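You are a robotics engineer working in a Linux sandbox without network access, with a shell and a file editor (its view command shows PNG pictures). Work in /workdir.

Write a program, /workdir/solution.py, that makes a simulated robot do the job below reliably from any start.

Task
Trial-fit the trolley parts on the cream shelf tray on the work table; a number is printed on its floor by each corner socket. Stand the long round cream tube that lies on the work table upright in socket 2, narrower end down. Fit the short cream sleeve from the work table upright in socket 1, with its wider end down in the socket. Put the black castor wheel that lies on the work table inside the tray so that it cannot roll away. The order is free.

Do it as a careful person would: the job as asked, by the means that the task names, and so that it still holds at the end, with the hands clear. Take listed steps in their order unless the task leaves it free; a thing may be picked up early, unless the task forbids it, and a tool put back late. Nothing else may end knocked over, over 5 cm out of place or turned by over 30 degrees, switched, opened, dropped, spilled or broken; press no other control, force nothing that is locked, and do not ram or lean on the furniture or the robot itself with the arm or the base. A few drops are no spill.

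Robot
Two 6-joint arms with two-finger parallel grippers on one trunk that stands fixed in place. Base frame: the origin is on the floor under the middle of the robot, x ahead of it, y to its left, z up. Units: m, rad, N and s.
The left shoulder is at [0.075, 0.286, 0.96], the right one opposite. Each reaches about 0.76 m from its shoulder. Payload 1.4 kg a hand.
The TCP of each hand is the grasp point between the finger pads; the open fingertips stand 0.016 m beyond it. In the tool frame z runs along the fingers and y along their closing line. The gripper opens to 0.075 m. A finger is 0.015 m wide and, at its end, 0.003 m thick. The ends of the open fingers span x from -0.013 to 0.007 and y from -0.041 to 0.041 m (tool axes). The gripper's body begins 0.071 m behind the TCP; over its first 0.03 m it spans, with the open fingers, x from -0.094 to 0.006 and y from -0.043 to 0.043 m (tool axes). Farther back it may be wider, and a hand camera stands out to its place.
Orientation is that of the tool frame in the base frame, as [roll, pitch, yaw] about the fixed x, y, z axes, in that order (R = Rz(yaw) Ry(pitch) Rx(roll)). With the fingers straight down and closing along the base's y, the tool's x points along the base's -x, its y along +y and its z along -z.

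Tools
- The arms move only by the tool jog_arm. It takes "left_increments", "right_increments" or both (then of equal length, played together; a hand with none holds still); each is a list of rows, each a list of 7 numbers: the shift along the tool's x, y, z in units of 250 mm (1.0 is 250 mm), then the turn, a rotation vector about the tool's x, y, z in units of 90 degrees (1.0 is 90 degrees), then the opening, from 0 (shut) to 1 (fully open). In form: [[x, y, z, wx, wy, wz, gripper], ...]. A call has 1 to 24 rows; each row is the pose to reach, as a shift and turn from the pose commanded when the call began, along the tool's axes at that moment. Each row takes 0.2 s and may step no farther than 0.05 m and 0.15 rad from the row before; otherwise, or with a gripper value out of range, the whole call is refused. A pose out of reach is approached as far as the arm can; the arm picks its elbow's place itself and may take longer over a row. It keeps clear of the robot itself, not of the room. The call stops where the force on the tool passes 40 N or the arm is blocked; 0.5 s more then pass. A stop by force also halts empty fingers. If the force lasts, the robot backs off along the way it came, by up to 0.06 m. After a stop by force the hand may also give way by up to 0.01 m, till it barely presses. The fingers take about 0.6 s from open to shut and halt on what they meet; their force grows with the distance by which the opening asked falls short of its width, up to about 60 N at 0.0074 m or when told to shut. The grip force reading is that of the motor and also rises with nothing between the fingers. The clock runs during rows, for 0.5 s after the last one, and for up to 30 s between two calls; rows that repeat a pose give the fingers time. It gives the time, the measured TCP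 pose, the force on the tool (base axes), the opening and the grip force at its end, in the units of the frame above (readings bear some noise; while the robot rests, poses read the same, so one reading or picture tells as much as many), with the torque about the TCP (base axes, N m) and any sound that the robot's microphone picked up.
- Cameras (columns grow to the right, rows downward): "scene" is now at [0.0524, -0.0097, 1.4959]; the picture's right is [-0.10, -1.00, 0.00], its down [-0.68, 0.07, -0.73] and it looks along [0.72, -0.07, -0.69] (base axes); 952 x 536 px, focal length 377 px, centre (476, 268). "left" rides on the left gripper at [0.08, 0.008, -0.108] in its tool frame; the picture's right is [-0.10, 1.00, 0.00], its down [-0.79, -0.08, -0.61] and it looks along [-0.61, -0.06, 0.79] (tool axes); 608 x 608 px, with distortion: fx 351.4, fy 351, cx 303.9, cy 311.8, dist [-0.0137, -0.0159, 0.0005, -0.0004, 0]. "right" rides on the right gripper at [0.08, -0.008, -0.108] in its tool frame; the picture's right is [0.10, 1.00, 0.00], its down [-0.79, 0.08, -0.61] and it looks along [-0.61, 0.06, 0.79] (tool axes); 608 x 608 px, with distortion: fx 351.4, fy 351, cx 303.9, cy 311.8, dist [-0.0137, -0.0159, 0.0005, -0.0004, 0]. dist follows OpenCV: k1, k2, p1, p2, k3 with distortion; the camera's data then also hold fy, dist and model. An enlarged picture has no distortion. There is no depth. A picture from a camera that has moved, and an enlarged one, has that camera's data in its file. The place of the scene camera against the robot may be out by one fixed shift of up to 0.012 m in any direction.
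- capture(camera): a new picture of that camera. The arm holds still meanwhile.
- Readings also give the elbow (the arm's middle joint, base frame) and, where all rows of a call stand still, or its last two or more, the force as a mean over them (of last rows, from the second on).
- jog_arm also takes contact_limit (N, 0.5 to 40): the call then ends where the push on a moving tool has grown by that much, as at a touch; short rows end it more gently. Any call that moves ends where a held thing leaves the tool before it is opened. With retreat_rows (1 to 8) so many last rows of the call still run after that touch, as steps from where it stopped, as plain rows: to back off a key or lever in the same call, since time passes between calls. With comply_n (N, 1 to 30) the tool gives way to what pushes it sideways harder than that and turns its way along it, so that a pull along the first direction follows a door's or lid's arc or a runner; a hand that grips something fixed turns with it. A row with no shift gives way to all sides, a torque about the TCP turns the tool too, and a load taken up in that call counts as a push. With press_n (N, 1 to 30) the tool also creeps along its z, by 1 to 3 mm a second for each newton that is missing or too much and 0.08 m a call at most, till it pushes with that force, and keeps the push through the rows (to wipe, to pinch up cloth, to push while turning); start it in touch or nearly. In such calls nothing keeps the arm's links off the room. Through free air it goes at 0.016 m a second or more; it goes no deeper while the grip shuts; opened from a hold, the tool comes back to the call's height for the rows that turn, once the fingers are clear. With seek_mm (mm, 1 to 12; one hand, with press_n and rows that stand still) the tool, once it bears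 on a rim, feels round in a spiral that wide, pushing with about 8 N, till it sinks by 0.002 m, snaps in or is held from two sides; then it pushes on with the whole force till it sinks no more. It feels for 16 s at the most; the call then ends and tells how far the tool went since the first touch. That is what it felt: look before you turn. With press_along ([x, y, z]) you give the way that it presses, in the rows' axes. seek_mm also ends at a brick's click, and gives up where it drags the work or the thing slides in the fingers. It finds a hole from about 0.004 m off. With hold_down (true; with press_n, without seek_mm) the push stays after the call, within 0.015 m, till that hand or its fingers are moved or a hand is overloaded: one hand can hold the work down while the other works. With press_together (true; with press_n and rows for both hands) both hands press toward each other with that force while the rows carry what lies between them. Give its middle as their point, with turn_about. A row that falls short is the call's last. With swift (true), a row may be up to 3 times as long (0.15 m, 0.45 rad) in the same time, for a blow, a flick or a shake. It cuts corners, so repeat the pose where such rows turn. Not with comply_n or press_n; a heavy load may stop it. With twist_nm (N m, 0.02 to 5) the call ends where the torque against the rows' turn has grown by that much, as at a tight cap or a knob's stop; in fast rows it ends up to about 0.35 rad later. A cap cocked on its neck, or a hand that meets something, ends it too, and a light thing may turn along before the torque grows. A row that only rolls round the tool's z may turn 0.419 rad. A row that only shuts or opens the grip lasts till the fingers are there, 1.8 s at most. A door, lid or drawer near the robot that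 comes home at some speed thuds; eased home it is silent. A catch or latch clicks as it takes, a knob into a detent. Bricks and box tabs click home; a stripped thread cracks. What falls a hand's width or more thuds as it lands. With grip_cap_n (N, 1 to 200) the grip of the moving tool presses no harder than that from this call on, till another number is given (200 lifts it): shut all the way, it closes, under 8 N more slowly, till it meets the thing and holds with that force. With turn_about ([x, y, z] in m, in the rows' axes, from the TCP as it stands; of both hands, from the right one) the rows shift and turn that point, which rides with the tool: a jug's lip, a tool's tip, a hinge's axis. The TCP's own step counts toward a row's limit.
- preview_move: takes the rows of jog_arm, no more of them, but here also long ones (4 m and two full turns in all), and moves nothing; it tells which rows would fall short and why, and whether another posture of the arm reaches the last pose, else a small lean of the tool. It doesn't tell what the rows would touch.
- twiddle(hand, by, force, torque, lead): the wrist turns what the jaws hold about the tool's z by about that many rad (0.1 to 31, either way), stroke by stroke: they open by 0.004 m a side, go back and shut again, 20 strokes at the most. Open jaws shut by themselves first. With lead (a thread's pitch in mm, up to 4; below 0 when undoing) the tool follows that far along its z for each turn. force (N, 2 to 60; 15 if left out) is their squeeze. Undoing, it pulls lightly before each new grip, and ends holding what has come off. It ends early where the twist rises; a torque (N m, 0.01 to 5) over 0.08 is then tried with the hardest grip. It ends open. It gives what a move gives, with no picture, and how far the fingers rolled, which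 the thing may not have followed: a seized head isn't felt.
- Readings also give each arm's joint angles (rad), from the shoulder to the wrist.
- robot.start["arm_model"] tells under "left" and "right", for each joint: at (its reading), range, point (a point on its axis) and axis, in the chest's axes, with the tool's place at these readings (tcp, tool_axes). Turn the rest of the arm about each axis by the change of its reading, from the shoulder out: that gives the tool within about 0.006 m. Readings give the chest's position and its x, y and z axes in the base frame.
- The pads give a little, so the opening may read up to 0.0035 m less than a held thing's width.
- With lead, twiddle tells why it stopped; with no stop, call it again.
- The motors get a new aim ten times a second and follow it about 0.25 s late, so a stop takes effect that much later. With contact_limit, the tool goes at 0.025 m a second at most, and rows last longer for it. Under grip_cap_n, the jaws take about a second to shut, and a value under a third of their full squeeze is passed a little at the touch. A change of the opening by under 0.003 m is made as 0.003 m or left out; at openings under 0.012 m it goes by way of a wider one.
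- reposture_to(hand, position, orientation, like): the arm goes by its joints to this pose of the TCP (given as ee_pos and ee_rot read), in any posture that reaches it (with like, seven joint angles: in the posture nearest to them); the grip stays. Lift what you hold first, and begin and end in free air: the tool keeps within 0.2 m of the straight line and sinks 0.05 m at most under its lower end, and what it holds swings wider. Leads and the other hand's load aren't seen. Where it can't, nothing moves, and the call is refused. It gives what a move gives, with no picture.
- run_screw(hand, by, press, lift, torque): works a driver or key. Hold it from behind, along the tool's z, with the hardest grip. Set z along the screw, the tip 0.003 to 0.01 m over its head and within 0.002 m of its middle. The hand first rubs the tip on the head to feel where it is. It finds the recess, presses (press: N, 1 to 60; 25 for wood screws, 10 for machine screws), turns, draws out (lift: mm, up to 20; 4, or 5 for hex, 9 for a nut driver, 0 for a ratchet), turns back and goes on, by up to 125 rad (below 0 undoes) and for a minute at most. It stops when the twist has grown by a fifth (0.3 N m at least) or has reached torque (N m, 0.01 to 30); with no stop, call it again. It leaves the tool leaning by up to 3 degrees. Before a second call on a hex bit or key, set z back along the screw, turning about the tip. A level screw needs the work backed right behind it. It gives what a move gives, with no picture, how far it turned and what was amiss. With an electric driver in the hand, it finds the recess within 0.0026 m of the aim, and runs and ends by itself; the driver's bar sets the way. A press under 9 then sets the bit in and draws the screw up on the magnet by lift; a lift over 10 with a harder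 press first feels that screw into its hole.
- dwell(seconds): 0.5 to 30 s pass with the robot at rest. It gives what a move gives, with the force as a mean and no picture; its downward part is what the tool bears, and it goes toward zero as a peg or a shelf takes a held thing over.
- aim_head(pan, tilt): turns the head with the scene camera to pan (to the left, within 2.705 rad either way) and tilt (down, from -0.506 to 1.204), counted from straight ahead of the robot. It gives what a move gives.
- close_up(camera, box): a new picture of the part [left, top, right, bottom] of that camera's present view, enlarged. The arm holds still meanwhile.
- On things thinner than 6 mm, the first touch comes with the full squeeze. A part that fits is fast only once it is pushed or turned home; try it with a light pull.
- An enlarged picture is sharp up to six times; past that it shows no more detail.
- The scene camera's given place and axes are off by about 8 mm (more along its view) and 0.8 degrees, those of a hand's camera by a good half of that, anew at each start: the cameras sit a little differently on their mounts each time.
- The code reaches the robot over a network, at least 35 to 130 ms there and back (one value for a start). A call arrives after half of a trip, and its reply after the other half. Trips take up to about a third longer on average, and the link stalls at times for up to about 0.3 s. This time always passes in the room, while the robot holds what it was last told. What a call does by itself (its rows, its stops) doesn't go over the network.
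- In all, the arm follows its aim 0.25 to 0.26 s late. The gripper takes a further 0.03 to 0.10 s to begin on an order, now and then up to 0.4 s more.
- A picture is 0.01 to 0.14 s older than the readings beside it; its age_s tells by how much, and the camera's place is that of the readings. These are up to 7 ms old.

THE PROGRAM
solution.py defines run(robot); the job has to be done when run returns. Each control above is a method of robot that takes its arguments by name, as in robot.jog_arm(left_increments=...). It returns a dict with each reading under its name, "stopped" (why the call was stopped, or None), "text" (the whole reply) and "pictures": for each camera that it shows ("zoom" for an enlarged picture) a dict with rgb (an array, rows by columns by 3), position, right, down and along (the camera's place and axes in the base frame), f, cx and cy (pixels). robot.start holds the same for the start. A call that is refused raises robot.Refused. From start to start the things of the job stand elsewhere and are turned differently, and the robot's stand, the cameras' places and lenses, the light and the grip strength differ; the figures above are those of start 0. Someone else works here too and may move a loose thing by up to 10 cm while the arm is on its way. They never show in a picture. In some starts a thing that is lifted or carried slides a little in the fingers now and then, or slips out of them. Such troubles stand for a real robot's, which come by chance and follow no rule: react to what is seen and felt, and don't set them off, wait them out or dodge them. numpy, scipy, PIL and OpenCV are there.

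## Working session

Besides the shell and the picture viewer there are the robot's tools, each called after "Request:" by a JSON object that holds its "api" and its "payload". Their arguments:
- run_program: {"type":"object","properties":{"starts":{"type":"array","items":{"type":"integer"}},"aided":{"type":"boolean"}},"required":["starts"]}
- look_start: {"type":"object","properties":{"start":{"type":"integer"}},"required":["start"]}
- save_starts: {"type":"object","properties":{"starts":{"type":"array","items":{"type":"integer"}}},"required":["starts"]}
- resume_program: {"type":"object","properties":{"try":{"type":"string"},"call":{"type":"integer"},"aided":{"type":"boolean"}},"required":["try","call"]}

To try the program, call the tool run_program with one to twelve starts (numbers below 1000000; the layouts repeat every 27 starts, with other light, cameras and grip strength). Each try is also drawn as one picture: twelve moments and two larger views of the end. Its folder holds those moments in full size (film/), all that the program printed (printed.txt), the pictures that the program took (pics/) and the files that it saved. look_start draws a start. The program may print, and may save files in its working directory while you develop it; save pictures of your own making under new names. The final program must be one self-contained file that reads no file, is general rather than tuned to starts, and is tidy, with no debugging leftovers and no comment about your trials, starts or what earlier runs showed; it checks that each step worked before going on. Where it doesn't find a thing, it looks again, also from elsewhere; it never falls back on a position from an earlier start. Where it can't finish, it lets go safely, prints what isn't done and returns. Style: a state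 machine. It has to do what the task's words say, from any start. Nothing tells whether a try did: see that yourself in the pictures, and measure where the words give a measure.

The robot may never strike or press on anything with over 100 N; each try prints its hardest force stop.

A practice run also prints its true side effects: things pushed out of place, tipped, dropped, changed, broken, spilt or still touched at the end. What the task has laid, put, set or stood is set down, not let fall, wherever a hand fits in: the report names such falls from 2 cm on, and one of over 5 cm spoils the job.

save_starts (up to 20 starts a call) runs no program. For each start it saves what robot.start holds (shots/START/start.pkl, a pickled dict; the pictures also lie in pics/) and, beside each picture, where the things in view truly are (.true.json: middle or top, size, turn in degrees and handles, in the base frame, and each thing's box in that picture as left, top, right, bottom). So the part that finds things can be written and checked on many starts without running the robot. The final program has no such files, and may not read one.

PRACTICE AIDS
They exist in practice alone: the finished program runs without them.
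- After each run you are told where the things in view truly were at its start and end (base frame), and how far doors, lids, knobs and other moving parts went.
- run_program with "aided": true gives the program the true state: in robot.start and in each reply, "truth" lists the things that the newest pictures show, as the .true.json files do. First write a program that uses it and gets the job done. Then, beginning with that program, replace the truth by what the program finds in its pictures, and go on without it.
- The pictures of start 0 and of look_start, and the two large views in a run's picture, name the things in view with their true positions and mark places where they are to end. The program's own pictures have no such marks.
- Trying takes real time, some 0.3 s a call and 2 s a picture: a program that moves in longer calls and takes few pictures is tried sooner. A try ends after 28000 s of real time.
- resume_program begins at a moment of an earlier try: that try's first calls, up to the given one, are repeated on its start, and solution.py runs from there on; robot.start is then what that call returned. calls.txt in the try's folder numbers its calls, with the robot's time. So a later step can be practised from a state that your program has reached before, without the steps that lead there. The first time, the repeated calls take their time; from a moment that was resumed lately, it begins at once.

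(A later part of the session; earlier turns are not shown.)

```bash
cd /workdir && cat dev/src/20_vision.py dev/src/30_survey.py
```

```text
# ---------------------------------------------------------------- pictures and edge fitting

RAY_STEPS = np.geomspace(0.0006, 0.1, 22)
WINDOWS = (0.003, 0.002, 0.0012, 0.0008, 0.0005)  # how far edges are sought in each round of a fit
FINE_WINDOWS = (0.001, 0.0006, 0.0004, 0.0003, 0.0002)
SEEN, SURE = 0.52, 0.68  # qualities from which a fit counts, and from which no better one is sought


class View:
    """One picture with the camera's geometry."""

    def __init__(self, picture):
        self.rgb = np.asarray(picture["rgb"])[..., :3].astype(np.float32)
        u, _, vt = np.linalg.svd(np.array([picture[k] for k in ("right", "down", "along")], float))
        self.axes = u @ vt
        self.eye = np.array(picture["position"], float)
        self.focal = np.array([picture["f"], picture.get("fy", picture["f"])], float)
        self.centre = np.array([picture["cx"], picture["cy"]], float) - 0.5
        self.dist = np.array(picture.get("dist", np.zeros(5)), float)
        self.size = np.array(self.rgb.shape[1::-1])
        self.cache = {}

    def shift_frame(self, old, new):
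        """Move the camera as it goes along with a frame from one place to another."""
        self.eye = new.world(old.local(self.eye))
        self.axes = self.axes @ old.rotation @ new.rotation.T
        return self

    @property
    def camera(self):
        return pose(self.eye, self.axes.T)

    def project(self, points):
        local = (np.asarray(points) - self.eye) @ self.axes.T
        flat = local[..., :2] / np.maximum(local[..., 2:], 1e-3)
        x, y = flat[..., 0], flat[..., 1]
        r2 = np.minimum(x * x + y * y, 2.0)
        k1, k2, p1, p2, k3 = self.dist
        gain = 1 + r2 * (k1 + r2 * (k2 + r2 * k3))
        bent = np.stack([x * gain + 2 * p1 * x * y + p2 * (r2 + 2 * x * x),
                         y * gain + 2 * p2 * x * y + p1 * (r2 + 2 * y * y)], -1)
        return bent * self.focal + self.centre

    def ray(self, pixel):
        """Direction through a pixel, scaled to unit depth."""
        flat = (np.asarray(pixel, float) - self.centre) / self.focal
        r2 = np.sum(flat * flat, -1, keepdims=True)
        flat = flat / (1 + r2 * (self.dist[0] + r2 * self.dist[1]))
        return flat @ self.axes[:2] + self.axes[2]

    def on_level(self, pixel, height):
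        ray = self.ray(pixel)
        return self.eye + ray * ((height - self.eye[2]) / np.minimum(ray[..., 2:], -1e-3))

    def depth(self, point):
        return (point - self.eye) @ self.axes[2]

    def pixels_per_metre(self, point):
        return self.focal[0] / max(self.depth(point), 0.03)

    def shows(self, points):
        pixels = self.project(points)
        return np.all((pixels >= 3) & (pixels < self.size - 3), -1) & (self.depth(points) > 0.02)

    def tones(self, blur):
        """Brightness and two colour differences, smoothed."""
        key = ("tones", round(blur, 1))
        if key not in self.cache:
            mix = np.array([[0.33, 0.5, 0.17], [0.8, 0.0, -0.8], [0.6, -0.6, 0.0]], np.float32)
            self.cache[key] = cv2.GaussianBlur(self.rgb @ mix.T, (0, 0), key[1])
        return self.cache[key]

    def edge_maps(self, step):
        """For 16 directions, how clearly an edge runs across them, on a grid of `step` pixels."""
        key = ("edges", step)
        if key not in self.cache:
            tones = self.tones(0.6 * step + 0.3)[::step, ::step]
            level = tones[..., :1] + 25
            gx = cv2.Sobel(tones, cv2.CV_32F, 1, 0, scale=0.125) / level
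            gy = cv2.Sobel(tones, cv2.CV_32F, 0, 1, scale=0.125) / level
            whole = np.sqrt((gx * gx + gy * gy).sum(-1)) + 0.015
            plain, rising = [], []
            for angle in np.arange(16) * np.pi / 8:
                across = gx * np.float32(np.cos(angle)) + gy * np.float32(np.sin(angle))
                size = np.sqrt((across * across).sum(-1))
                ahead, behind = (cv2.warpAffine(size, np.array([[1, 0, s * np.cos(angle)], [0, 1, s * np.sin(angle)]]),
                                                size.shape[::-1], borderMode=cv2.BORDER_REPLICATE) for s in (-2.5, 2.5))
                clear = np.maximum(size - 0.8 * np.minimum(ahead, behind), 0) / whole * (size / whole)
                plain.append(clear)
                rising.append(clear * (across[..., 0] > 0))
            self.cache[key] = plain, rising
        return self.cache[key]


class HandView(View):
    """A picture from a hand's camera in the tool frame; the gripper hides what lies behind it."""
    BODY = np.array(list(itertools.product((-0.094, 0.007), (-0.075, 0.075), (-0.06, -0.09))))

    def __init__(self, picture, camera, gap):
        super().__init__(picture)
        self.eye, self.axes, self.gap = camera.origin, camera.rotation.T, gap
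        fingers = [np.vstack([outline, outline[[0, -1]] - 0.025 * UP]) for outline in Fingers(gap).outlines]
        self.behind_fingers, self.behind_body = self.cover(fingers), self.cover([self.BODY])

    def cover(self, solids):
        mask = np.zeros(self.rgb.shape[:2], np.uint8)
        for corners in solids:
            hull = cv2.convexHull(self.project(corners).astype(np.int32))
            cv2.fillConvexPoly(mask, hull, 1)
            cv2.polylines(mask, [hull], True, 1, int(0.003 * self.pixels_per_metre(np.zeros(3))))
        return mask > 0

    def shows(self, points):
        u, v = np.clip(self.project(points), 0, self.size - 1).astype(int).T
        aside = np.abs(points[:, 1]) > self.gap / 2 - 0.003
        return super().shows(points) & ~self.behind_body[v, u] & ~(self.behind_fingers[v, u] & aside)


def sample(image, pixels):
    pixels = pixels.astype(np.float32)
    return cv2.remap(image, pixels[..., 0], pixels[..., 1], cv2.INTER_LINEAR, borderMode=cv2.BORDER_REPLICATE)


def visible_edges(view, body, blockers=()):
    """Edge points of a body that the camera can see: place, pixel, normal, polarity and group."""
    eye = body.local(view.eye)
    points, tangents, polarity, group = body.shape.edges(eye)
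    points, tangents = body.world(points), tangents @ body.rotation.T
    pixels = view.project(points)
    along = view.project(points + 1e-4 * tangents) - pixels
    length = np.linalg.norm(along, axis=1)
    keep = view.shows(points) & (length > 0.15e-4 * view.pixels_per_metre(body.origin))
    rays = points[:, None] + unit(view.eye - points)[:, None] * RAY_STEPS[:, None]
    keep &= body.distance(rays).min(1) > -2e-4
    for other in blockers:
        keep &= other.distance(rays).min(1) > 1e-3
    normals = np.stack([-along[:, 1], along[:, 0]], 1) / np.maximum(length, 1e-9)[:, None]
    return points[keep], pixels[keep], normals[keep], polarity[keep], group[keep]


def match(view, guesses, reach, blockers=(), grain=0.0015, level=False):
    """Slide the outline of each guess over the picture by up to `reach` metres; best first.

    A guess keeps its distance from the camera, or with `level` its height.
    """
    scale = view.pixels_per_metre(guesses[0].origin)
    step = max(1, round(scale * grain))
    n = int(np.ceil(reach * scale / step))
    maps = [[cv2.copyMakeBorder(m, n, n + 1, n, n + 1, cv2.BORDER_CONSTANT, value=0.15) for m in kind]
            for kind in view.edge_maps(step)]
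    offsets = np.arange(-n, n + 1) / n
    pull = 0.04 * (offsets[:, None] ** 2 + offsets ** 2).astype(np.float32)
    found = []
    for guess in guesses:
        points, pixels, normals, polarity, group = visible_edges(view, guess, blockers)
        if len(points) < 12:
            continue
        turn = np.arctan2(normals[:, 1], normals[:, 0]) + np.pi * (polarity < 0)
        bins = np.round(turn * 8 / np.pi).astype(int) % 16
        weights = 1 / np.sqrt(np.bincount(group)[group] + 4.0)
        total = np.zeros_like(pull)
        for (u, v), b, signed, w in zip(np.round(pixels / step).astype(int), bins, polarity != 0, weights):
            cv2.scaleAdd(maps[int(signed)][b][v:v + 2 * n + 1, u:u + 2 * n + 1], w, total, total)
        total = total / weights.sum() - pull
        v, u = np.unravel_index(total.argmax(), total.shape)
        middle = points.mean(0)
        pixel = view.project(middle) + step * np.array([u - n, v - n])
        there = view.on_level(pixel, middle[2]) if level else view.eye + view.ray(pixel) * view.depth(middle)
        found.append((float(total[v, u]), guess.moved(there - middle)))
    return [body for _, body in sorted(found, key=lambda item: -item[0])]


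def find_edges(view, pixels, normals, polarity, window):
    """Offset along each normal to the likeliest edge within `window` pixels, and its contrast."""
    blur = float(np.clip(window / 5, 0.7, 3.0))
    offsets = np.linspace(-1.3 * window - 1, 1.3 * window + 1, 41)
    spacing = offsets[1] - offsets[0]
    line = pixels[:, None] + normals[:, None] * offsets[:, None]
    tangent = normals[:, None, ::-1] * [1, -1]
    profile = sum(sample(view.tones(blur), line + t * tangent) for t in (-2.4, -1.2, 0, 1.2, 2.4)) / 5
    slope = np.gradient(profile, spacing, axis=1)
    size = np.linalg.norm(slope, axis=2)
    size = np.where(polarity[:, None] * slope[..., 0] < 0, 0.2 * size, size)
    peak = (size[:, 1:-1] >= size[:, :-2]) & (size[:, 1:-1] > size[:, 2:])
    rating = peak * size[:, 1:-1] * np.exp(-(offsets[1:-1] / window) ** 2)
    rows, best = np.arange(len(pixels)), rating.argmax(1) + 1
    before, at, after = (size[rows, best + d] for d in (-1, 0, 1))
    offset = offsets[best] + spacing * np.clip(0.5 * (before - after) / np.minimum(before - 2 * at + after, -1e-6), -1, 1)
    contrast = (rating.max(1) > 0) * (at - 0.7 * np.quantile(size, 0.25, axis=1))
    return offset, contrast * 2.5 * np.hypot(blur, 0.7) / (profile[rows, best, 0] + 25)


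def fit(views, body, shift_sd, turn_sd, blockers=(), windows=WINDOWS):
    """Move a body until its edges lie on those in the pictures. Sets its `support` per edge group."""
    prior = 1 / np.concatenate([np.broadcast_to(shift_sd, 3), np.broadcast_to(turn_sd, 3)]) ** 2
    body, travelled = replace(body, support={}), np.zeros(6)
    for window in windows:
        rows = []
        for view in views:
            points, pixels, normals, polarity, group = visible_edges(view, body, blockers)
            if len(points) == 0:
                continue
            wide = max(max(window, 2 * body.shape.play) * view.pixels_per_metre(points.mean(0)), 1.5)
            offset, contrast = find_edges(view, pixels, normals, polarity, wide)
            slide = np.stack([np.sum((view.project(points + 1e-5 * e) - pixels) * normals, 1) for e in np.eye(3)], 1) / 1e-5
            jacobian = np.hstack([slide, np.cross(points - body.origin, slide)])
            rows.append((jacobian / wide, offset / wide, contrast, group))
        if not rows:
            break
        jacobian, offset, contrast, group = (np.concatenate(column) for column in zip(*rows))
        trust = contrast ** 2 / (contrast ** 2 + 1.5 * body.shape.faint ** 2)
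        change = np.zeros(6)
        for width in (1.0, 0.6, 0.35, 0.25):
            miss = offset - jacobian @ change
            weight = trust / (1 + (miss / width) ** 2) / 0.7 ** 2
            change = np.linalg.solve(jacobian.T @ (jacobian * weight[:, None]) + np.diag(prior),
                                     jacobian.T @ (weight * offset) - prior * travelled)
        travelled += change
        body = body.moved(change[:3], turn_by(change[3:]))
        hit = np.clip(contrast / body.shape.faint, 0, 1) ** 2 * np.exp(-((offset - jacobian @ change) / 0.5) ** 2)
        hit *= min(len(hit) / 60, 1)
        body.support = {int(g): float(hit[group == g].mean()) for g in np.unique(group) if (group == g).sum() >= 4}
    return body


def sharpened(views, body, blockers):
    """A found body fitted more finely to an enlarged picture."""
    return replace(fit(views, body, 0.003, 0.03, blockers, FINE_WINDOWS), support=body.support)


def best_of(bodies, least=0.0):
    return max((body for body in bodies if body and body.quality > least), key=lambda body: body.quality, default=None)


def locate(views, guesses, reach, shift_sd, turn_sd, blockers=(), tries=4, grain=0.0015, level=False):
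    """Match the guesses in the first picture and fit them to all: the likeliest `tries`, then on until one is sure."""
    best = None
    for count, body in enumerate(match(views[0], guesses, reach, blockers, grain, level), 1):
        best = best_of([best, fit(views, body, shift_sd, turn_sd, blockers)])
        if count >= tries and best and best.quality > SURE:
            break
    return best


# ---------------------------------------------------------------- the survey with the head camera

CELL = 0.004
GRID = np.dstack([*np.meshgrid(np.arange(0.0, 1.3, CELL), np.arange(-1.0, 1.0, CELL))])
DIGIT_PLACE = np.array([0.131, 0.216, FLOOR - RIM])
DIGIT_STROKES = {  # in millimetres
    1: [(-4.5, 4.3), (0, 7.5), (0, -7.3), (-5, -7.3), (5.3, -7.3)],
    2: [(-4.3, 4), (-3, 6.8), (0, 7.5), (3.2, 6.6), (4.2, 4), (3, 1), (-4.5, -6), (-4.5, -7.3), (5, -7.3)],
    3: [(-4.3, 4.6), (-2.5, 7), (1, 7.4), (4, 5.5), (3.5, 2), (-0.5, 0.3), (3.8, -1.3), (4.5, -4.7), (2, -7.3),
        (-2, -7.3), (-4.7, -4.5)],
    4: [(3, -8), (3, 7.5), (1.5, 7.5), (-5.5, -3.5), (6, -3.5)],
}
REST_LEANS = {SLEEVE: (0, np.pi / 2, np.pi), CASTOR: (0, 0.25, 0.5, 0.8, 1.15, np.pi / 2)}
AHEAD = (np.abs(GRID[..., 0] - 0.55) < 0.3) & (np.abs(GRID[..., 1]) < 0.7)
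NEARBY = np.hypot(GRID[..., 0], np.abs(GRID[..., 1]) - 0.3) < 1.0


def at_height(flat, height):
    return np.concatenate([flat, np.full((*flat.shape[:-1], 1), height)], -1)


def grown(mask, by):
    """A mask on the grid widened by `by` metres, or narrowed if that is negative."""
    size = 2 * round(abs(by) / CELL) + 1
    kernel = cv2.getStructuringElement(cv2.MORPH_ELLIPSE, (size, size))
    return (cv2.dilate if by > 0 else cv2.erode)(mask.astype(np.uint8), kernel) > 0


def oblongs(evidence, length, width, count, least):
    """Middles and headings of the oblongs that the evidence on the grid fills best, with little around them."""
    half = np.ceil((np.hypot(length, width) / 2 + 0.03) / CELL)
    x, y = np.meshgrid(*[np.arange(-half, half + 1) * CELL] * 2)
    headings = circle(int(600 * abs(length - width)) + 2) / 2
    scores = []
    for heading in headings:
        c, s = np.cos(heading), np.sin(heading)
        beyond = np.maximum(np.abs(x * c + y * s) - length / 2, np.abs(y * c - x * s) - width / 2)
        inner, around = beyond < 0, (beyond > 0.012) & (beyond < 0.028)
        scores.append(cv2.filter2D(evidence.astype(np.float32), -1, inner / inner.sum() - around / around.sum()))
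    best, which = np.max(scores, 0) * NEARBY, np.argmax(scores, 0)
    found = []
    while len(found) < count and best.max() > least:
        cell = np.unravel_index(best.argmax(), best.shape)
        found.append((GRID[cell], headings[which[cell]]))
        best[norm(GRID - GRID[cell]) < 0.05] = 0
    return found


def digit_scores(view, tray, corner):
    """How like each digit the print by a socket is, whichever way up it stands."""
    span = np.arange(-36, 37) * 0.0005
    middle = DIGIT_PLACE * np.append(np.sign(Tray.CORNERS[corner, :2]), 1)
    points = tray.world(at_height(np.dstack(np.meshgrid(span, -span)), 0) + middle)
    ink = -sample(view.tones(1.0)[..., 0], view.project(points))
    scores = {}
    for digit, stroke in DIGIT_STROKES.items():
        drawn = np.zeros((45, 45), np.float32)
        cv2.polylines(drawn, [np.round(np.multiply(stroke, (2, -2)) + 22).astype(np.int32)], False, 1.0, 5)
        drawn = cv2.GaussianBlur(drawn, (0, 0), 1.0)
        scores[digit] = max(cv2.matchTemplate(ink, np.rot90(drawn, k).copy(), cv2.TM_CCOEFF_NORMED).max()
                            for k in range(4))
    return scores


class TopView:
    """A wide picture laid out on the grid, sorted by colour against that of the cells in `table`."""

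    def __init__(self, view, table=AHEAD):
        points = at_height(GRID, TABLE + 0.02)
        logs = np.log(sample(cv2.GaussianBlur(view.rgb, (0, 0), 0.6), view.project(points)) + 6)
        shown = view.shows(points)
        tones = np.dstack([logs.mean(2), logs[..., 0] - logs[..., 2], logs[..., 1] - logs[..., 0]])
        usual = np.median(tones[shown & table if (shown & table).any() else shown], 0)
        light, warmth, green = np.moveaxis(tones - usual, 2, 0)
        self.cream = shown & (((warmth > 0.09) & (warmth < 0.6) & (green > -0.25) & (light > -0.6)) | (light > 0.3))
        self.dark = grown(grown(shown & (light < -0.6), 0.008), -0.008)
        self.bare = shown & (np.abs(warmth) < 0.09) & (np.abs(green) < 0.09) & (np.abs(light) < 0.5)


@dataclass
class Scene:
    """What one survey found: the tray, the corner of each number, the parts, and the bare table on the grid."""
    tray: Body
    corners: dict
    parts: dict
    bare: np.ndarray

    def socket(self, number):
        return socket_of(self.tray, self.corners[number])

    def others(self, shape):
        return [self.tray] + [body for key, body in self.parts.items() if key is not shape]

    def rides(self, body):
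        return self.tray.shape.outline(self.tray.local(body.origin)) < 0.01

    def with_tray_at(self, tray):
        parts = {shape: body.inside(self.tray).carried_by(tray) if self.rides(body) else body
                 for shape, body in self.parts.items()}
        return replace(self, tray=tray, parts=parts)


class Surveyor:
    """Finds the tray, its numbers and the parts. The level tray also shows how the head camera's mount is off."""

    def __init__(self, robot):
        self.robot = robot
        self.camera = self.wide = self.tray = self.corners = self.empty_tray = None
        self.mounts = {}  # where each camera truly is, seen from where it is said to be
        self.zooms = {}

    def view(self, picture):
        view, mount = View(picture), self.mounts.get(self.camera)
        return view.shift_frame(view.camera, mount.carried_by(view.camera)) if mount else view

    def capture(self, camera):
        picture = self.robot.capture(camera=camera)["pictures"][camera]
        self.camera, self.zooms = camera, {}
        self.wide = self.view(picture)
        return picture

    def zoom(self, point):
        half = np.array([80, 45] if self.camera == "scene" else [100, 100])
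        middle = np.clip(self.wide.project(point), half, self.wide.size - half - 1).astype(int)
        box = tuple(int(v) for v in (*(middle - half), *(middle + half)))
        if box not in self.zooms:
            self.zooms[box] = self.robot.close_up(camera=self.camera, box=list(box))["pictures"]["zoom"]
        return self.view(self.zooms[box])

    def survey(self, pan, tilt, last):
        """Look at the table with the head; `last` is the scene as it was last known. None if the tray isn't seen."""
        self.robot.aim_head(pan=pan, tilt=tilt)
        picture = self.capture("scene")
        if not self.find_tray():
            return None
        self.wide = self.view(picture)
        top, tray_area = TopView(self.wide), self.tray_area()
        cream = (top.cream & ~tray_area) | (self.changes_on_tray() & tray_area & ~grown(top.dark, 0.012))
        parts = self.find_parts({}, top.dark, cream, last.with_tray_at(self.tray).parts if last else {})
        bare = top.bare | tray_area
        for body in parts.values():
            bare |= self.area_of(body, 0.02)
        return Scene(self.tray, self.corners, parts, grown(grown(bare, 0.008), -0.008))

    def search(self, arm, scene):
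        """The parts of a scene, with those added that a hand's camera finds from where it is."""
        picture = self.capture(arm.name)
        self.mounts[arm.name] = arm.camera.carried_by(arm.tool).inside(View(picture).camera)
        self.wide = self.view(picture)
        tray_area = self.tray_area()
        top = TopView(self.wide, scene.bare & ~tray_area)
        return self.find_parts(scene.parts, top.dark, top.cream & ~tray_area, {})

    def find_parts(self, known, dark, cream, expected):
        parts = dict(known)
        for shape, evidence in ((CASTOR, dark), (POST, cream), (SLEEVE, cream)):
            if shape is SLEEVE and POST in parts:
                evidence = evidence & ~self.area_of(parts[POST], 0.006)
            body = parts.get(shape) or self.find_part(shape, evidence, expected.get(shape), [self.tray, *parts.values()])
            if body:
                parts[shape] = body
        return parts

    def find_tray(self):
        found = oblongs(TopView(self.wide).cream, 0.58, 0.4, 1, 0.4)
        if not found:
            return False
        (middle, heading), = found
        guess = Body(Tray(), np.append(middle, RIM), turn_about(2, heading - np.pi / 2))
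        if self.tray and guess.rotation[:, 0] @ self.tray.rotation[:, 0] < 0:
            guess = guess.moved(0, turn_about(2, np.pi))
        first = "scene" not in self.mounts
        slack = 1.0 if first else 0.05
        spread = np.array([0.03, 0.03, 0.015 * slack, 0.02 * slack, 0.02 * slack, 0.1])
        views = [self.zoom(place - 0.015 * UP) for place in guess.world(Tray.CORNERS)]
        sockets = [locate([view], [socket_of(guess, i)], 0.055, 0.003 + 0.007 * first, 0.005, level=True)
                   for i, view in enumerate(views)]
        log("   sockets", [s and round(s.quality, 2) for s in sockets], lvl=2)  #DBG
        seen = {i: socket for i, socket in enumerate(sockets) if socket and socket.quality > 0.3}
        tray = None
        for count in (4, 3) if first else (4, 3, 2):
            for corners in itertools.combinations(seen, count):
                if not tray or tray.quality < 0.6:
                    rough = self.tray_on(guess, {i: seen[i] for i in corners}, spread)
                    tray = best_of([tray, fit(views, rough, spread[:3], spread[3:])], 0.4)
        if not tray:
            return False
        if not self.corners and not self.read_numbers(views, tray):
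            return False
        level = tray.moved(0, turn_onto(tray.axis, UP), self.wide.eye if first else None)
        self.tray = level.moved((RIM - level.origin[2]) * UP)
        if first:
            given = self.wide.camera
            self.mounts["scene"] = given.inside(tray).carried_by(self.tray).inside(given)
        return True

    def tray_on(self, guess, sockets, spread):
        """The tray moved so that its sockets lie in the directions in which they were seen."""
        bearings = unit(np.array([socket.origin for socket in sockets.values()]) - self.wide.eye)

        def misses(x):
            places = guess.moved(x[:3], turn_by(x[3:])).world(Tray.CORNERS[list(sockets)])
            return np.append((unit(places - self.wide.eye) - bearings) / 0.0005, x / spread)

        x = least_squares(misses, np.zeros(6), x_scale=spread).x
        return guess.moved(x[:3], turn_by(x[3:]))

    def read_numbers(self, views, tray):
        scores = [digit_scores(view, tray, corner) for corner, view in enumerate(views)]
        orders = sorted((sum(own[digit] for own, digit in zip(scores, order)), order)
                        for order in itertools.permutations(DIGIT_STROKES))
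        if orders[-1][0] > max(2.4, orders[-2][0] + 0.1):
            self.corners = {digit: corner for corner, digit in enumerate(orders[-1][1])}
        return bool(self.corners)

    def seen_at(self, height):
        """The points at a height that the camera sees in each cell of the grid."""
        rays = at_height(GRID, TABLE + 0.02) - self.wide.eye
        return self.wide.eye + rays * (height - self.wide.eye[2]) / rays[..., 2:]

    def tray_area(self):
        outlines = [Tray().outline(self.tray.local(self.seen_at(height))) for height in (TABLE, RIM)]
        return np.minimum(*outlines) < 0.026

    def area_of(self, body, margin):
        rays = unit(self.seen_at(TABLE) - self.wide.eye)
        gaps = [norm(np.cross(rays, ball - self.wide.eye)) for ball in body.world(body.shape.spine)]
        return np.min(gaps, 0) < body.shape.radius + margin

    def changes_on_tray(self):
        """Cells in which the fine shading differs from that in the first picture of the tray."""
        self.empty_tray = self.empty_tray or (self.wide, self.tray)
        points = self.tray.local(self.seen_at(TABLE + 0.03))
        now, before = (np.log(sample(view.tones(0.8)[..., 0], view.project(tray.world(points))) + 6)
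                       for view, tray in ((self.wide, self.tray), self.empty_tray))
        change = now - before
        change -= cv2.GaussianBlur(change, (0, 0), 0.04 / CELL)
        return grown(grown(np.abs(change) > 0.05, 0.016), -0.016)

    def find_part(self, shape, evidence, expected, blockers):
        best = None
        for bodies in self.sightings(shape, evidence, expected, blockers):
            best = best_of([best, *filter(self.rests, bodies)])
            log("   cand", shape.name, [(round(b.quality, 2), self.rests(b)) for b in sorted(bodies, key=lambda b: -b.quality)[:2]], lvl=2)  #DBG
            if best and best.quality > (0.55 if expected and norm(best.origin - expected.origin) < 0.01 else SURE):
                break
        return best_of([best], SEEN)

    def rests(self, body):
        """Whether a body touches the table or the tray without sinking into them."""
        skin = body.world(body.shape.skin)
        return -0.006 < min(self.tray.distance(skin).min(), skin[:, 2].min() - TABLE) < 0.01

    def sightings(self, shape, evidence, expected, blockers):
        """Fits where the part was last known, wherever the wide picture hints at it, and in its socket."""
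        if expected:
            yield self.examine([expected], blockers)
        size = (0.34, 0.036) if shape is POST else (0.045, 0.045)
        for middle, heading in oblongs(evidence, *size, 5, 0.2):
            spot = np.append(middle, TABLE + 0.02)
            if shape is POST:
                yield [body for turn in (0, np.pi) for body in self.examine(self.lying(spot, heading + turn), blockers)]
            else:
                yield self.examine(self.resting(shape, spot), blockers)
        if shape in SOCKET_NUMBER:
            yield self.examine([seated(shape, socket_of(self.tray, self.corners[SOCKET_NUMBER[shape]]))], blockers)

    def resting(self, shape, spot):
        """Guesses at a small part, in all the ways it can rest."""
        ground = ground_under(self.tray, spot)
        guesses = [Body(shape, spot * FLAT + (ground + rest_height(shape, lean)) * UP, leaning(heading, lean))
                   for lean in REST_LEANS[shape] for heading in circle(1 + int(24 * np.sin(lean)))]
        return [body.moved((spot - body.world(shape.spine).mean(0)) * FLAT) for body in guesses]

    def lying(self, spot, heading):
        """Guesses at the long tube, lying flat, propped up at one end, or across the tray's rim."""
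        guesses = []
        for slope, rise in ((0, 0), (-0.1, 0.017), (0.1, 0.017), (-0.2, 0.034), (0.2, 0.034), (0, 0.043)):
            middle = self.wide.on_level(self.wide.project(spot), spot[2] + rise)
            frames = leaning(heading + np.array([0, -0.03, 0.03]), np.pi / 2 - slope)
            guesses += [Body(POST, middle - POST.length / 2 * frame[:, 2], frame) for frame in frames]
        return guesses

    def examine(self, guesses, blockers):
        """Fit the likeliest guesses in an enlarged picture; for the long tube, in one of each end."""
        spine = guesses[0].world(guesses[0].shape.spine)
        if guesses[0].shape is not POST:
            view = self.zoom(spine.mean(0))
            matches = match(view, guesses, 0.035, blockers, level=True)[:8] + guesses[:1]
            return [fit([view], body, (0.01, 0.01, 0.003), 0.1, blockers) for body in matches]
        views = [self.zoom(end) for end in spine[[0, -1]]]
        matches = match(views[0], guesses, 0.05, blockers, level=True)[:4] + guesses[:1]
        return [fit(views, fit(views[:1], body, 0.01, 0.05, blockers), 0.01, 0.05, blockers, (0.008, 0.005, *WINDOWS))
                for body in matches]
```

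```bash
cd /workdir && cat dev/src/40_kinematics.py dev/src/50_plan.py
```

```text
# ---------------------------------------------------------------- the arms' geometry

SHOULDER, UPPER_ARM, FOREARM, FOREARM_BEND, WRIST = 0.02, 0.264, 0.2523, 0.2402, 0.074
WRIST_TO_TCP = np.array([0.044, 0.0, 0.1663])
JOINT_LOW = np.array([-2.583, -1.536, 0.035, -1.536, 0.035, -2.059])
JOINT_HIGH = np.array([3.019, 2.059, 3.054, 1.536, 3.107, 2.059])
JOINT_PACE = np.array([17.0, 17.0, 12.0, 8.0, 8.0, 8.0])  # rows for each radian
JOINT_STIFFNESS = np.array([80.0, 80.0, 80.0, 10.0, 10.0, 10.0])  # N m for each radian
HAND_CAMERA = np.array([0.08, 0.0, -0.108])
FULL_GAP = 0.075
STAND_MARGIN = 0.02
# Balls (x, y, z, radius) in the tool frame that cover one finger, from its inner face, and the rest of the hand.
FINGER_BALLS = np.array([[3, 1, 12, 4], [-7, 1, 12, 4], [0, 3, -4, 5], [-15, 2, -4, 4], [-2, 6, -22, 7],
                         [-27, 3, -22, 5], [-5, 11, -42, 11], [-40, 6, -42, 7], [-8, 11, -64, 13],
                         [-58, 8, -64, 10]]) / 1000
HAND_BALLS = np.array([[-12, -27, -89, 18], [-12, 27, -89, 18], [-76, -27, -89, 18], [-76, 0, -89, 18],
                       [-76, 27, -89, 18], [-44, 0, -112, 41], [-44, 0, -166, 45], [45, 0, -128, 10],
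                       [89, 0, -120, 24]]) / 1000


def hand_balls(gap):
    fingers = FINGER_BALLS + [0, gap / 2, 0, 0]
    return np.vstack([fingers, fingers * [1, -1, 1, 1], HAND_BALLS])


def placed(points, origins, rotations):
    """Points (n, 3) of a frame, for many places of that frame."""
    return points @ np.swapaxes(rotations, -1, -2) + origins[..., None, :]


def pointing(heading, tilt):
    """Tool axes with the fingers leaning from straight down toward `heading`, and a level closing line."""
    return leaning(heading, np.pi - tilt)


class Linkage:
    """Forward and inverse kinematics of one arm, for many poses at once."""

    def __init__(self, name, side):
        self.name, self.side = name, side
        self.base = np.array([0.06, -0.3 * side, 0.96])

    def perch(self, swing):
        """A pose above the table, with the arm drawn in and swung outward by `swing`."""
        heading = -swing * self.side
        return pose(self.base + turn_about(2, heading) @ [0.24, 0, 0.06], pointing(heading, 0.1))

    def forward(self, joints):
        """TCP, tool axes, and points along the forearm."""
        swing, shoulder, elbow, pitch, yaw, roll = np.moveaxis(joints, -1, 0)
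        heading = self.side * swing
        hand = leaning(heading, shoulder + elbow + pitch)
        at_elbow = (self.base + SHOULDER * turn_about(2, heading)[..., 0]
                    + UPPER_ARM * leaning(heading, shoulder)[..., 2])
        forearm = FOREARM * leaning(heading, shoulder + elbow - FOREARM_BEND)[..., 2]
        axes = hand @ turn_about(0, self.side * (yaw - np.pi / 2)) @ turn_about(2, self.side * roll)
        tcp = at_elbow + forearm + WRIST * hand[..., 2] + axes @ WRIST_TO_TCP
        return tcp, axes, at_elbow[..., None, :] + np.linspace(0, 1, 5)[:, None] * forearm[..., None, :]

    def solve(self, tcp, axes):
        """Joint angles, and the slack in metres that the reach and the joints' ranges leave."""
        x, y, z = np.moveaxis(tcp - axes @ WRIST_TO_TCP - self.base, -1, 0)
        heading = np.arctan2(y, x)
        c, s = np.cos(heading)[..., None], np.sin(heading)[..., None]
        outward, across = c * axes[..., 0, :] + s * axes[..., 1, :], c * axes[..., 1, :] - s * axes[..., 0, :]
        pitch = np.arctan2(outward[..., 2], axes[..., 2, 2]) % (2 * np.pi)
        yaw, roll = -np.arcsin(np.clip(across[..., 2], -1, 1)), np.arctan2(across[..., 0], across[..., 1])
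        out, up = np.hypot(x, y) - SHOULDER - WRIST * np.sin(pitch), z - WRIST * np.cos(pitch)
        bend = np.arccos(np.clip((out ** 2 + up ** 2 - UPPER_ARM ** 2 - FOREARM ** 2) / (2 * UPPER_ARM * FOREARM), -1, 1))
        shoulder = np.arctan2(out, up) - np.arctan2(FOREARM * np.sin(bend), UPPER_ARM + FOREARM * np.cos(bend))
        elbow = bend + FOREARM_BEND
        joints = np.stack([self.side * heading, shoulder, elbow, pitch - shoulder - elbow,
                           np.pi / 2 + self.side * yaw, self.side * roll], -1)
        in_range = np.minimum(joints - JOINT_LOW, JOINT_HIGH - joints).min(-1)
        limits = [UPPER_ARM + FOREARM - np.hypot(out, up), 0.12 * in_range, 0.12 * (1.15 - np.abs(yaw))]
        return joints, np.min(limits, 0)


LINKAGES = (Linkage("left", -1), Linkage("right", 1))


def room_around(points, obstacles):
    """Distance to the obstacles and to the space that the robot keeps free around its stand."""
    x, y, z = np.moveaxis(points, -1, 0)
    beam = slab_distance(slab_distance(x - 0.155, np.abs(y) - 0.405), z - 0.905)
    shoulders = slab_distance(np.hypot(x - 0.06, np.abs(y) - 0.3) - 0.06, np.abs(z - 0.95) - 0.07)
    column = np.hypot(x + 0.05, y) - 0.1
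    stand = [beam - STAND_MARGIN, shoulders, column]
    return np.min(stand + [body.distance(points) - body.shape.bulge for body in obstacles], 0)


def hand_room(tcp, axes, gap, obstacles):
    """Least clearance of the hand. The fingertips may come closer to the ground than to anything else."""
    balls = hand_balls(gap)
    points = placed(balls[:, :3], tcp, axes)
    leeway = np.where(balls[:, 2] > -0.01, 0.012, 0.0)
    ground = ground_under(obstacles[0], points)
    walls = room_around(np.maximum(points, (ground + 0.02)[..., None] * UP + [-9, -9, 0]), obstacles)
    return (np.minimum(points[..., 2] - ground + leeway, walls) - balls[:, 3]).min(-1)


def route(linkage, start, end, gap, obstacles, held=None):
    """Tool poses along a way through joint space that keeps the arm and its load clear, or None."""
    def variants(here, other):
        yield linkage.solve(here.origin, here.rotation)[0]
        for rise, draw_in in ((0.06, 0), (0.12, 0), (0.08, 0.1), (0.2, 0.1)):
            origin = here.origin + rise * UP - draw_in * unit((here.origin - linkage.base) * FLAT)
            joints, slack = linkage.solve(origin, here.rotation)
            if slack > 0.005:
                yield joints
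        yield np.append(linkage.solve(here.origin, here.rotation)[0][0], linkage.solve(other.origin, other.rotation)[0][1:])

    def room(joints):
        tcp, axes, forearm = linkage.forward(joints)
        least = np.minimum(hand_room(tcp, axes, gap, obstacles), room_around(forearm, obstacles).min(-1) - 0.045)
        if held:
            load = placed(held.world(held.shape.spine), tcp, axes)
            to_arm = norm(load[:, :, None] - forearm[:, None]).min(-1) - 0.03
            around = np.min([room_around(load, obstacles), load[..., 2] - TABLE, to_arm], 0)
            least = np.minimum(least, around.min(-1) - held.shape.radius - held.shape.bulge)
        return least

    starts, ends = list(variants(start, end)), list(variants(end, start))
    wanted = min(0.035, 0.9 * room(np.array([starts[0], ends[0]])).min() - 0.002)
    ways = []
    for a, b in itertools.product(starts, ends):
        stops = [starts[0], a, b, ends[0]]
        legs = [np.linspace(p, q, int(np.ceil(np.abs(q - p) @ JOINT_PACE)) + 1)[1:] for p, q in zip(stops, stops[1:])]
        ways.append(np.vstack([*legs, ends[0]]))
    ways.sort(key=len)
    best, best_room = None, min(0.005, wanted - 0.005)
    for way in ways:
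        least = room(way).min()
        if least > best_room:
            best, best_room = way, least
        if least >= wanted:
            break
    return None if best is None else [pose(*frame) for frame in zip(*linkage.forward(best)[:2])]


# ---------------------------------------------------------------- planning

APPROACH = 0.08  # the hand comes and goes along its fingers over this length
LIFT = 0.08
TRAY_GAP = 0.06


def grasp_table(*rows):
    """Rows of: height on the part's axis, how far that lies beyond the TCP, tilt, cost, whether fit for the socket."""
    return np.array([(height, beyond, np.radians(tilt), cost, fits)
                     for height, beyond, tilts, cost, fits in rows for tilt in tilts])


GRASPS = {
    POST: grasp_table((0.064, 0, (66, 70), 0, True),
                      (0.08, 0, (66, 78, 90, 105, 120, 132, -66, -78, -90, -105), 0.5, False),
                      (0.15, 0, (66, 78, 90, 105, 120, 132, -66, -78, -90, -105, -120), 0.2, False)),
    SLEEVE: grasp_table((0.047, 0.008, (35, 45), 0, True), (0.047, 0.008, (54,), 0.2, True),
                        (0.047, 0.008, (8, 22), 0.6, True),
                        (0.02, 0, (75, 90, 105, 120, 135, 170, -75, -90, -105, -120), 0.3, False)),
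    CASTOR: grasp_table((0, 0, (0, -15, 15), 0, True), (0, 0, (-30, 30), 0.3, True), (0, 0, (-45, 45, 55), 0.8, True)),
}


def grasp_gap(shape):
    return min(2 * shape.radius + 0.028, FULL_GAP)


@dataclass
class Move:
    """One grip, and where it takes the thing. `hold` is the tool's pose in the frame of that thing."""
    arm: int
    grasp: int
    part: Body
    target: Body
    hold_at_part: Body
    hold_at_target: Body
    fits: bool


class Places:
    """Many places of one part, with the cost of holding it there by each arm in each grasp."""

    def __init__(self, shape, origins, headings, lean, obstacles, need, extra=0.0, upward=LIFT, spins=None, failed=()):
        self.shape, self.origins = shape, np.reshape(origins, (-1, 3))
        self.frames = leaning(np.zeros(len(self.origins)) + headings, lean)
        if spins is None:
            spins = circle(24 if np.sin(lean) < 0.2 else 2)
        heights, beyond, tilts, costs, _ = GRASPS[shape].T
        self.hold_axes = pointing(spins, tilts[:, None])
        self.hold_points = heights[:, None, None] * UP - beyond[:, None, None] * self.hold_axes[..., 2]
        palm = placed(HAND_BALLS[:, :3], self.hold_points[:, 0], self.hold_axes[:, 0])
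        clear = (shape.distance(palm) - HAND_BALLS[:, 3]).min(1) > 0.002
        axes = self.frames[:, None, None] @ self.hold_axes
        tcp = self.origins[:, None, None] + np.einsum("pij,gsj->pgsi", self.frames, self.hold_points)
        usable = np.nonzero((axes[..., 2, 2] < -0.3) & clear[:, None])
        cost = np.full((len(LINKAGES), *axes.shape[:3]), np.inf)
        for arm, linkage in enumerate(LINKAGES):
            cost[arm][usable] = strain(linkage, tcp[usable], axes[usable], grasp_gap(shape), obstacles, need, upward)
        for tool in failed:
            alike = np.abs(axes[..., 1] @ tool.rotation[:, 1]) * (axes[..., 2] @ tool.axis)
            cost += 1.5 * np.exp((alike - 1) / 0.08) * (norm(tcp - tool.origin) < 0.02)
        self.spin = cost.argmin(3).transpose(1, 0, 2)
        self.cost = cost.min(3).transpose(1, 0, 2) + costs + np.reshape(extra, (-1, 1, 1))

    def body(self, index):
        return Body(self.shape, self.origins[index], self.frames[index])

    def hold(self, index, arm, grasp):
        spin = self.spin[index, arm, grasp]
        return pose(self.hold_points[grasp, spin], self.hold_axes[grasp, spin])


def strain(linkage, tcp, axes, gap, obstacles, need, upward):
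    """Cost of working at each tool pose; infinite where slack or room fall short of `need`."""
    cost = np.full(len(tcp), np.inf)
    joints, slack = linkage.solve(tcp, axes)
    index = np.flatnonzero(slack > need)
    tcp, axes, joints, slack = tcp[index], axes[index], joints[index], slack[index]
    back = tcp - APPROACH * axes[..., 2]
    nearby = np.minimum(linkage.solve(back, axes)[1], linkage.solve(tcp + upward * UP, axes)[1])
    slack = np.minimum(slack, nearby + 0.008)
    room = np.min([hand_room(point, axes, gap, obstacles) for point in (tcp, (2 * tcp + back) / 3, back)], 0)
    awkward = 0.2 * (joints[:, 4] - np.pi / 2) ** 2 + 0.05 * joints[:, 5] ** 2 + 3 * axes[:, 2, 1] ** 2
    sight_line = np.linspace(at_height(tcp[:, :2], FLOOR + 0.005), tcp + axes @ HAND_CAMERA, 12)
    hidden = obstacles[0].distance(sight_line).min(0, initial=1) < 0
    value = 0.015 / np.maximum(slack, 1e-3) + np.exp(-np.minimum(room, 0.05) / 0.008) + awkward + hidden
    cost[index] = np.where((slack > need) & (room > need - 0.014), value, np.inf)
    return cost


class Planner:
    """Finds how to bring a part to its goal, setting it down on the way where one grasp or arm can't do it."""
    NEED, NEED_AHEAD, NEED_AT_WORST = 0.016, 0.024, 0.008

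    def __init__(self, scene, failed=()):
        self.scene, self.failed = scene, failed
        self.free = cv2.distanceTransform(scene.bare.astype(np.uint8), cv2.DIST_L2, 5) * CELL

    def resting_places(self, shape, lean, in_tray_only=False):
        """Places all over the table and the tray's floor where the part has room to lie."""
        spots = np.array(list(itertools.product(np.arange(0.18, 0.75, 0.035), np.arange(-0.63, 0.64, 0.035))))
        headings = circle(24 if shape is POST else 12 if lean > 0.1 else 1)
        spots, headings = np.repeat(spots, len(headings), 0), np.tile(headings, len(spots))
        tray, origins = self.scene.tray, at_height(spots, rest_height(shape, lean))
        origins[:, 2] += ground_under(tray, origins)
        balls = placed(shape.spine, origins, leaning(headings, lean))
        outline = Tray().outline(tray.local(balls))
        others = self.scene.others(shape)
        around = [np.abs(outline - Tray.WALL) - 0.02, room_around(at_height(balls[..., :2], 0.87), []),
                  sample(self.free, (balls[..., :2] - GRID[0, 0]) / CELL) - 0.02]
        around += [body.distance(balls) - body.shape.bulge for body in others[1:]]
        room = np.min(around, 0).min(1) - shape.radius - shape.bulge
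        keep = (room > 0.012) & ((outline[:, 0] < 0) | (not in_tray_only))
        extra = 2 * np.exp(-room / 0.015) + 1.5 * norm(origins - self.scene.parts[shape].origin)
        if in_tray_only:
            extra += sum(np.exp(-norm(origins - self.scene.socket(n).origin) / 0.1) for n in SOCKET_NUMBER.values())
        if shape is SLEEVE and lean > 0:
            extra += 2
        return Places(shape, origins[keep], headings[keep], lean, others, self.NEED_AHEAD, extra[keep])

    def starts(self, shape, need):
        """The part where it is. A castor is taken beside its stem: across the tread, or by the faces if on its wheels."""
        part = self.scene.parts[shape]
        heading, lean, spins = part.heading, part.lean, None
        if shape is CASTOR and np.sin(lean) > 0.2:
            spins = np.add.outer([0, np.pi], [0, -0.3, 0.3]).ravel()
            if lean > 1.1:
                heading, lean = heading + np.pi / 2, 0
        return Places(shape, part.origin, heading, lean, self.scene.others(shape), need, spins=spins, failed=self.failed)

    def goals(self, shape, need, tray=None):
        """Where the part is to end, with the tray as it stands or at another place."""
        if shape is CASTOR:
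            return self.resting_places(shape, 0, True)
        scene = self.scene.with_tray_at(tray or self.scene.tray)
        seat = seated(shape, scene.socket(SOCKET_NUMBER[shape])).origin
        places = Places(shape, seat, 0, 0, scene.others(shape), need, upward=0.06)
        places.cost += np.where(GRASPS[shape][:, -1] > 0, 0, np.inf)
        return places

    def stages(self, shape):
        leans = {POST: (np.pi / 2,), SLEEVE: (0, np.pi / 2), CASTOR: (0,)}[shape]
        return [self.resting_places(shape, lean) for lean in leans]

    def can_fit(self, shape, need=NEED, tray=None):
        return np.isfinite(self.goals(shape, need, tray).cost).any()

    def next_move(self, shape):
        """The first move of the shortest sequence that brings the part to its goal, or None."""
        goals, stages = self.goals(shape, self.NEED), None
        for need in (self.NEED, self.NEED_AT_WORST):
            here = self.starts(shape, need)
            targets = [(goals, goals.cost)]
            for depth in range(3):
                onward = [cost.min(0, initial=np.inf) for _, cost in targets]
                totals = np.array(onward) + here.cost[0]
                if np.isfinite(totals).any():
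                    group, arm, grasp = np.unravel_index(totals.argmin(), totals.shape)
                    places, cost = targets[group]
                    index = cost[:, arm, grasp].argmin()
                    return Move(arm, grasp, here.body(0), places.body(index), here.hold(0, arm, grasp),
                                places.hold(index, arm, grasp), depth == 0 and shape is not CASTOR)
                stages = stages or self.stages(shape)
                targets = [(places, places.cost + (places.cost + np.min(onward, 0)).min((1, 2), keepdims=True))
                           for places in stages]
        return None

    def put_aside(self, move):
        """The same move, but ending at the best place where the part can be set down; None if there is none."""
        options = [(cost, index, places) for places in self.stages(move.part.shape)
                   for index, cost in enumerate(places.cost[:, move.arm, move.grasp]) if np.isfinite(cost)]
        if not options:
            return None
        _, index, places = min(options, key=lambda option: option[0])
        return replace(move, target=places.body(index), fits=False,
                       hold_at_target=places.hold(index, move.arm, move.grasp))

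    def tray_room(self, tray, berth):
        """Clearance of the tray at some place from the robot's stand and, less `berth`, from the parts beside it."""
        gaps = [tray.shape.outline(tray.local(body.world(body.shape.spine))).min() - body.shape.radius - berth
                for body in self.scene.parts.values() if not self.scene.rides(body)]
        return np.array([room_around(tray.world(Tray.WALLS), []).min(), *gaps]) - Tray.BOSS

    def slide_into_reach(self, shapes):
        """The least slide of the tray after which these tubes, or else the first of them, can be fitted; or None."""
        tray, options = self.scene.tray, []
        for x, y, turn in itertools.product(np.arange(-20, 9) * 0.01, np.arange(-4, 5) * 0.03, np.arange(-4, 5) * 0.15):
            target = tray.moved([x, y, 0], turn_about(2, turn))
            not_bare = sample(self.free, (target.world(Tray.WALLS)[None, :, :2] - GRID[0, 0]) / CELL) < Tray.BOSS
            options.append((np.hypot(x, y) + 0.45 * abs(turn) + 0.003 * not_bare.sum(), target))
        options.sort(key=lambda option: option[0])
        for wanted, spare, most_cost in ((shapes, 0.018, 0.15), (shapes[:1], 0.018, 0.2), (shapes[:1], 0.01, 0.3),
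                                         (shapes[:1], 0.002, np.inf)):
            for cost, target in options:
                if (cost < most_cost and self.can_slide(target, min(2 * spare, 0.02))
                        and all(self.can_fit(shape, self.NEED + spare, target) for shape in wanted)):
                    move = self.slide_to(target)
                    if move:
                        return move
        return None

    def can_slide(self, target, berth):
        """Whether the tray keeps clear on its way, or at least comes no nearer to what it is too near to."""
        now, *later = (self.tray_room(self.scene.tray.toward(target, share), berth) for share in (0, 0.5, 1))
        return np.all(np.array(later) > np.minimum(now, 0) - 0.001)

    def slide_to(self, target):
        """The move that slides the tray to a place by one of its walls, or None."""
        tray, holds, costs = self.scene.tray, [], []
        for normal, side, along, flip, tilt, lean in itertools.product(
                (0, 1), (-1, 1), (0, -0.05, 0.05, -0.1, 0.1), (0, np.pi), (0, -0.3, 0.3), (0, -0.2, 0.2)):
            place = side * (Tray.CORNERS[2, normal] + Tray.WALL) * np.eye(3)[normal] + along * np.eye(3)[1 - normal]
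            holds.append(pose(place - 0.007 * UP, pointing((1 - normal) * np.pi / 2 + flip, tilt) @ turn_about(0, lean)))
            off_line = norm(np.cross(tray.rotation @ place, unit(target.origin - tray.origin)))
            costs.append(12 * off_line + abs(tilt) + 3 * abs(lean))
        costs = np.tile(costs, (len(LINKAGES), 1))
        for scene in (self.scene, self.scene.with_tray_at(target)):
            tcp = scene.tray.world(np.array([hold.origin for hold in holds]))
            axes = scene.tray.rotation @ np.array([hold.rotation for hold in holds])
            obstacles = [scene.tray.moved(-UP), *scene.parts.values()]
            costs += [strain(linkage, tcp, axes, TRAY_GAP, obstacles, self.NEED_AHEAD, 0.06) for linkage in LINKAGES]
            costs += sum(3 * np.exp(-norm(tcp - tool.origin) / 0.05) for tool in self.failed)
        arm, index = np.unravel_index(costs.argmin(), costs.shape)
        return Move(arm, 0, tray, target, holds[index], holds[index], False) if np.isfinite(costs.min()) else None
```

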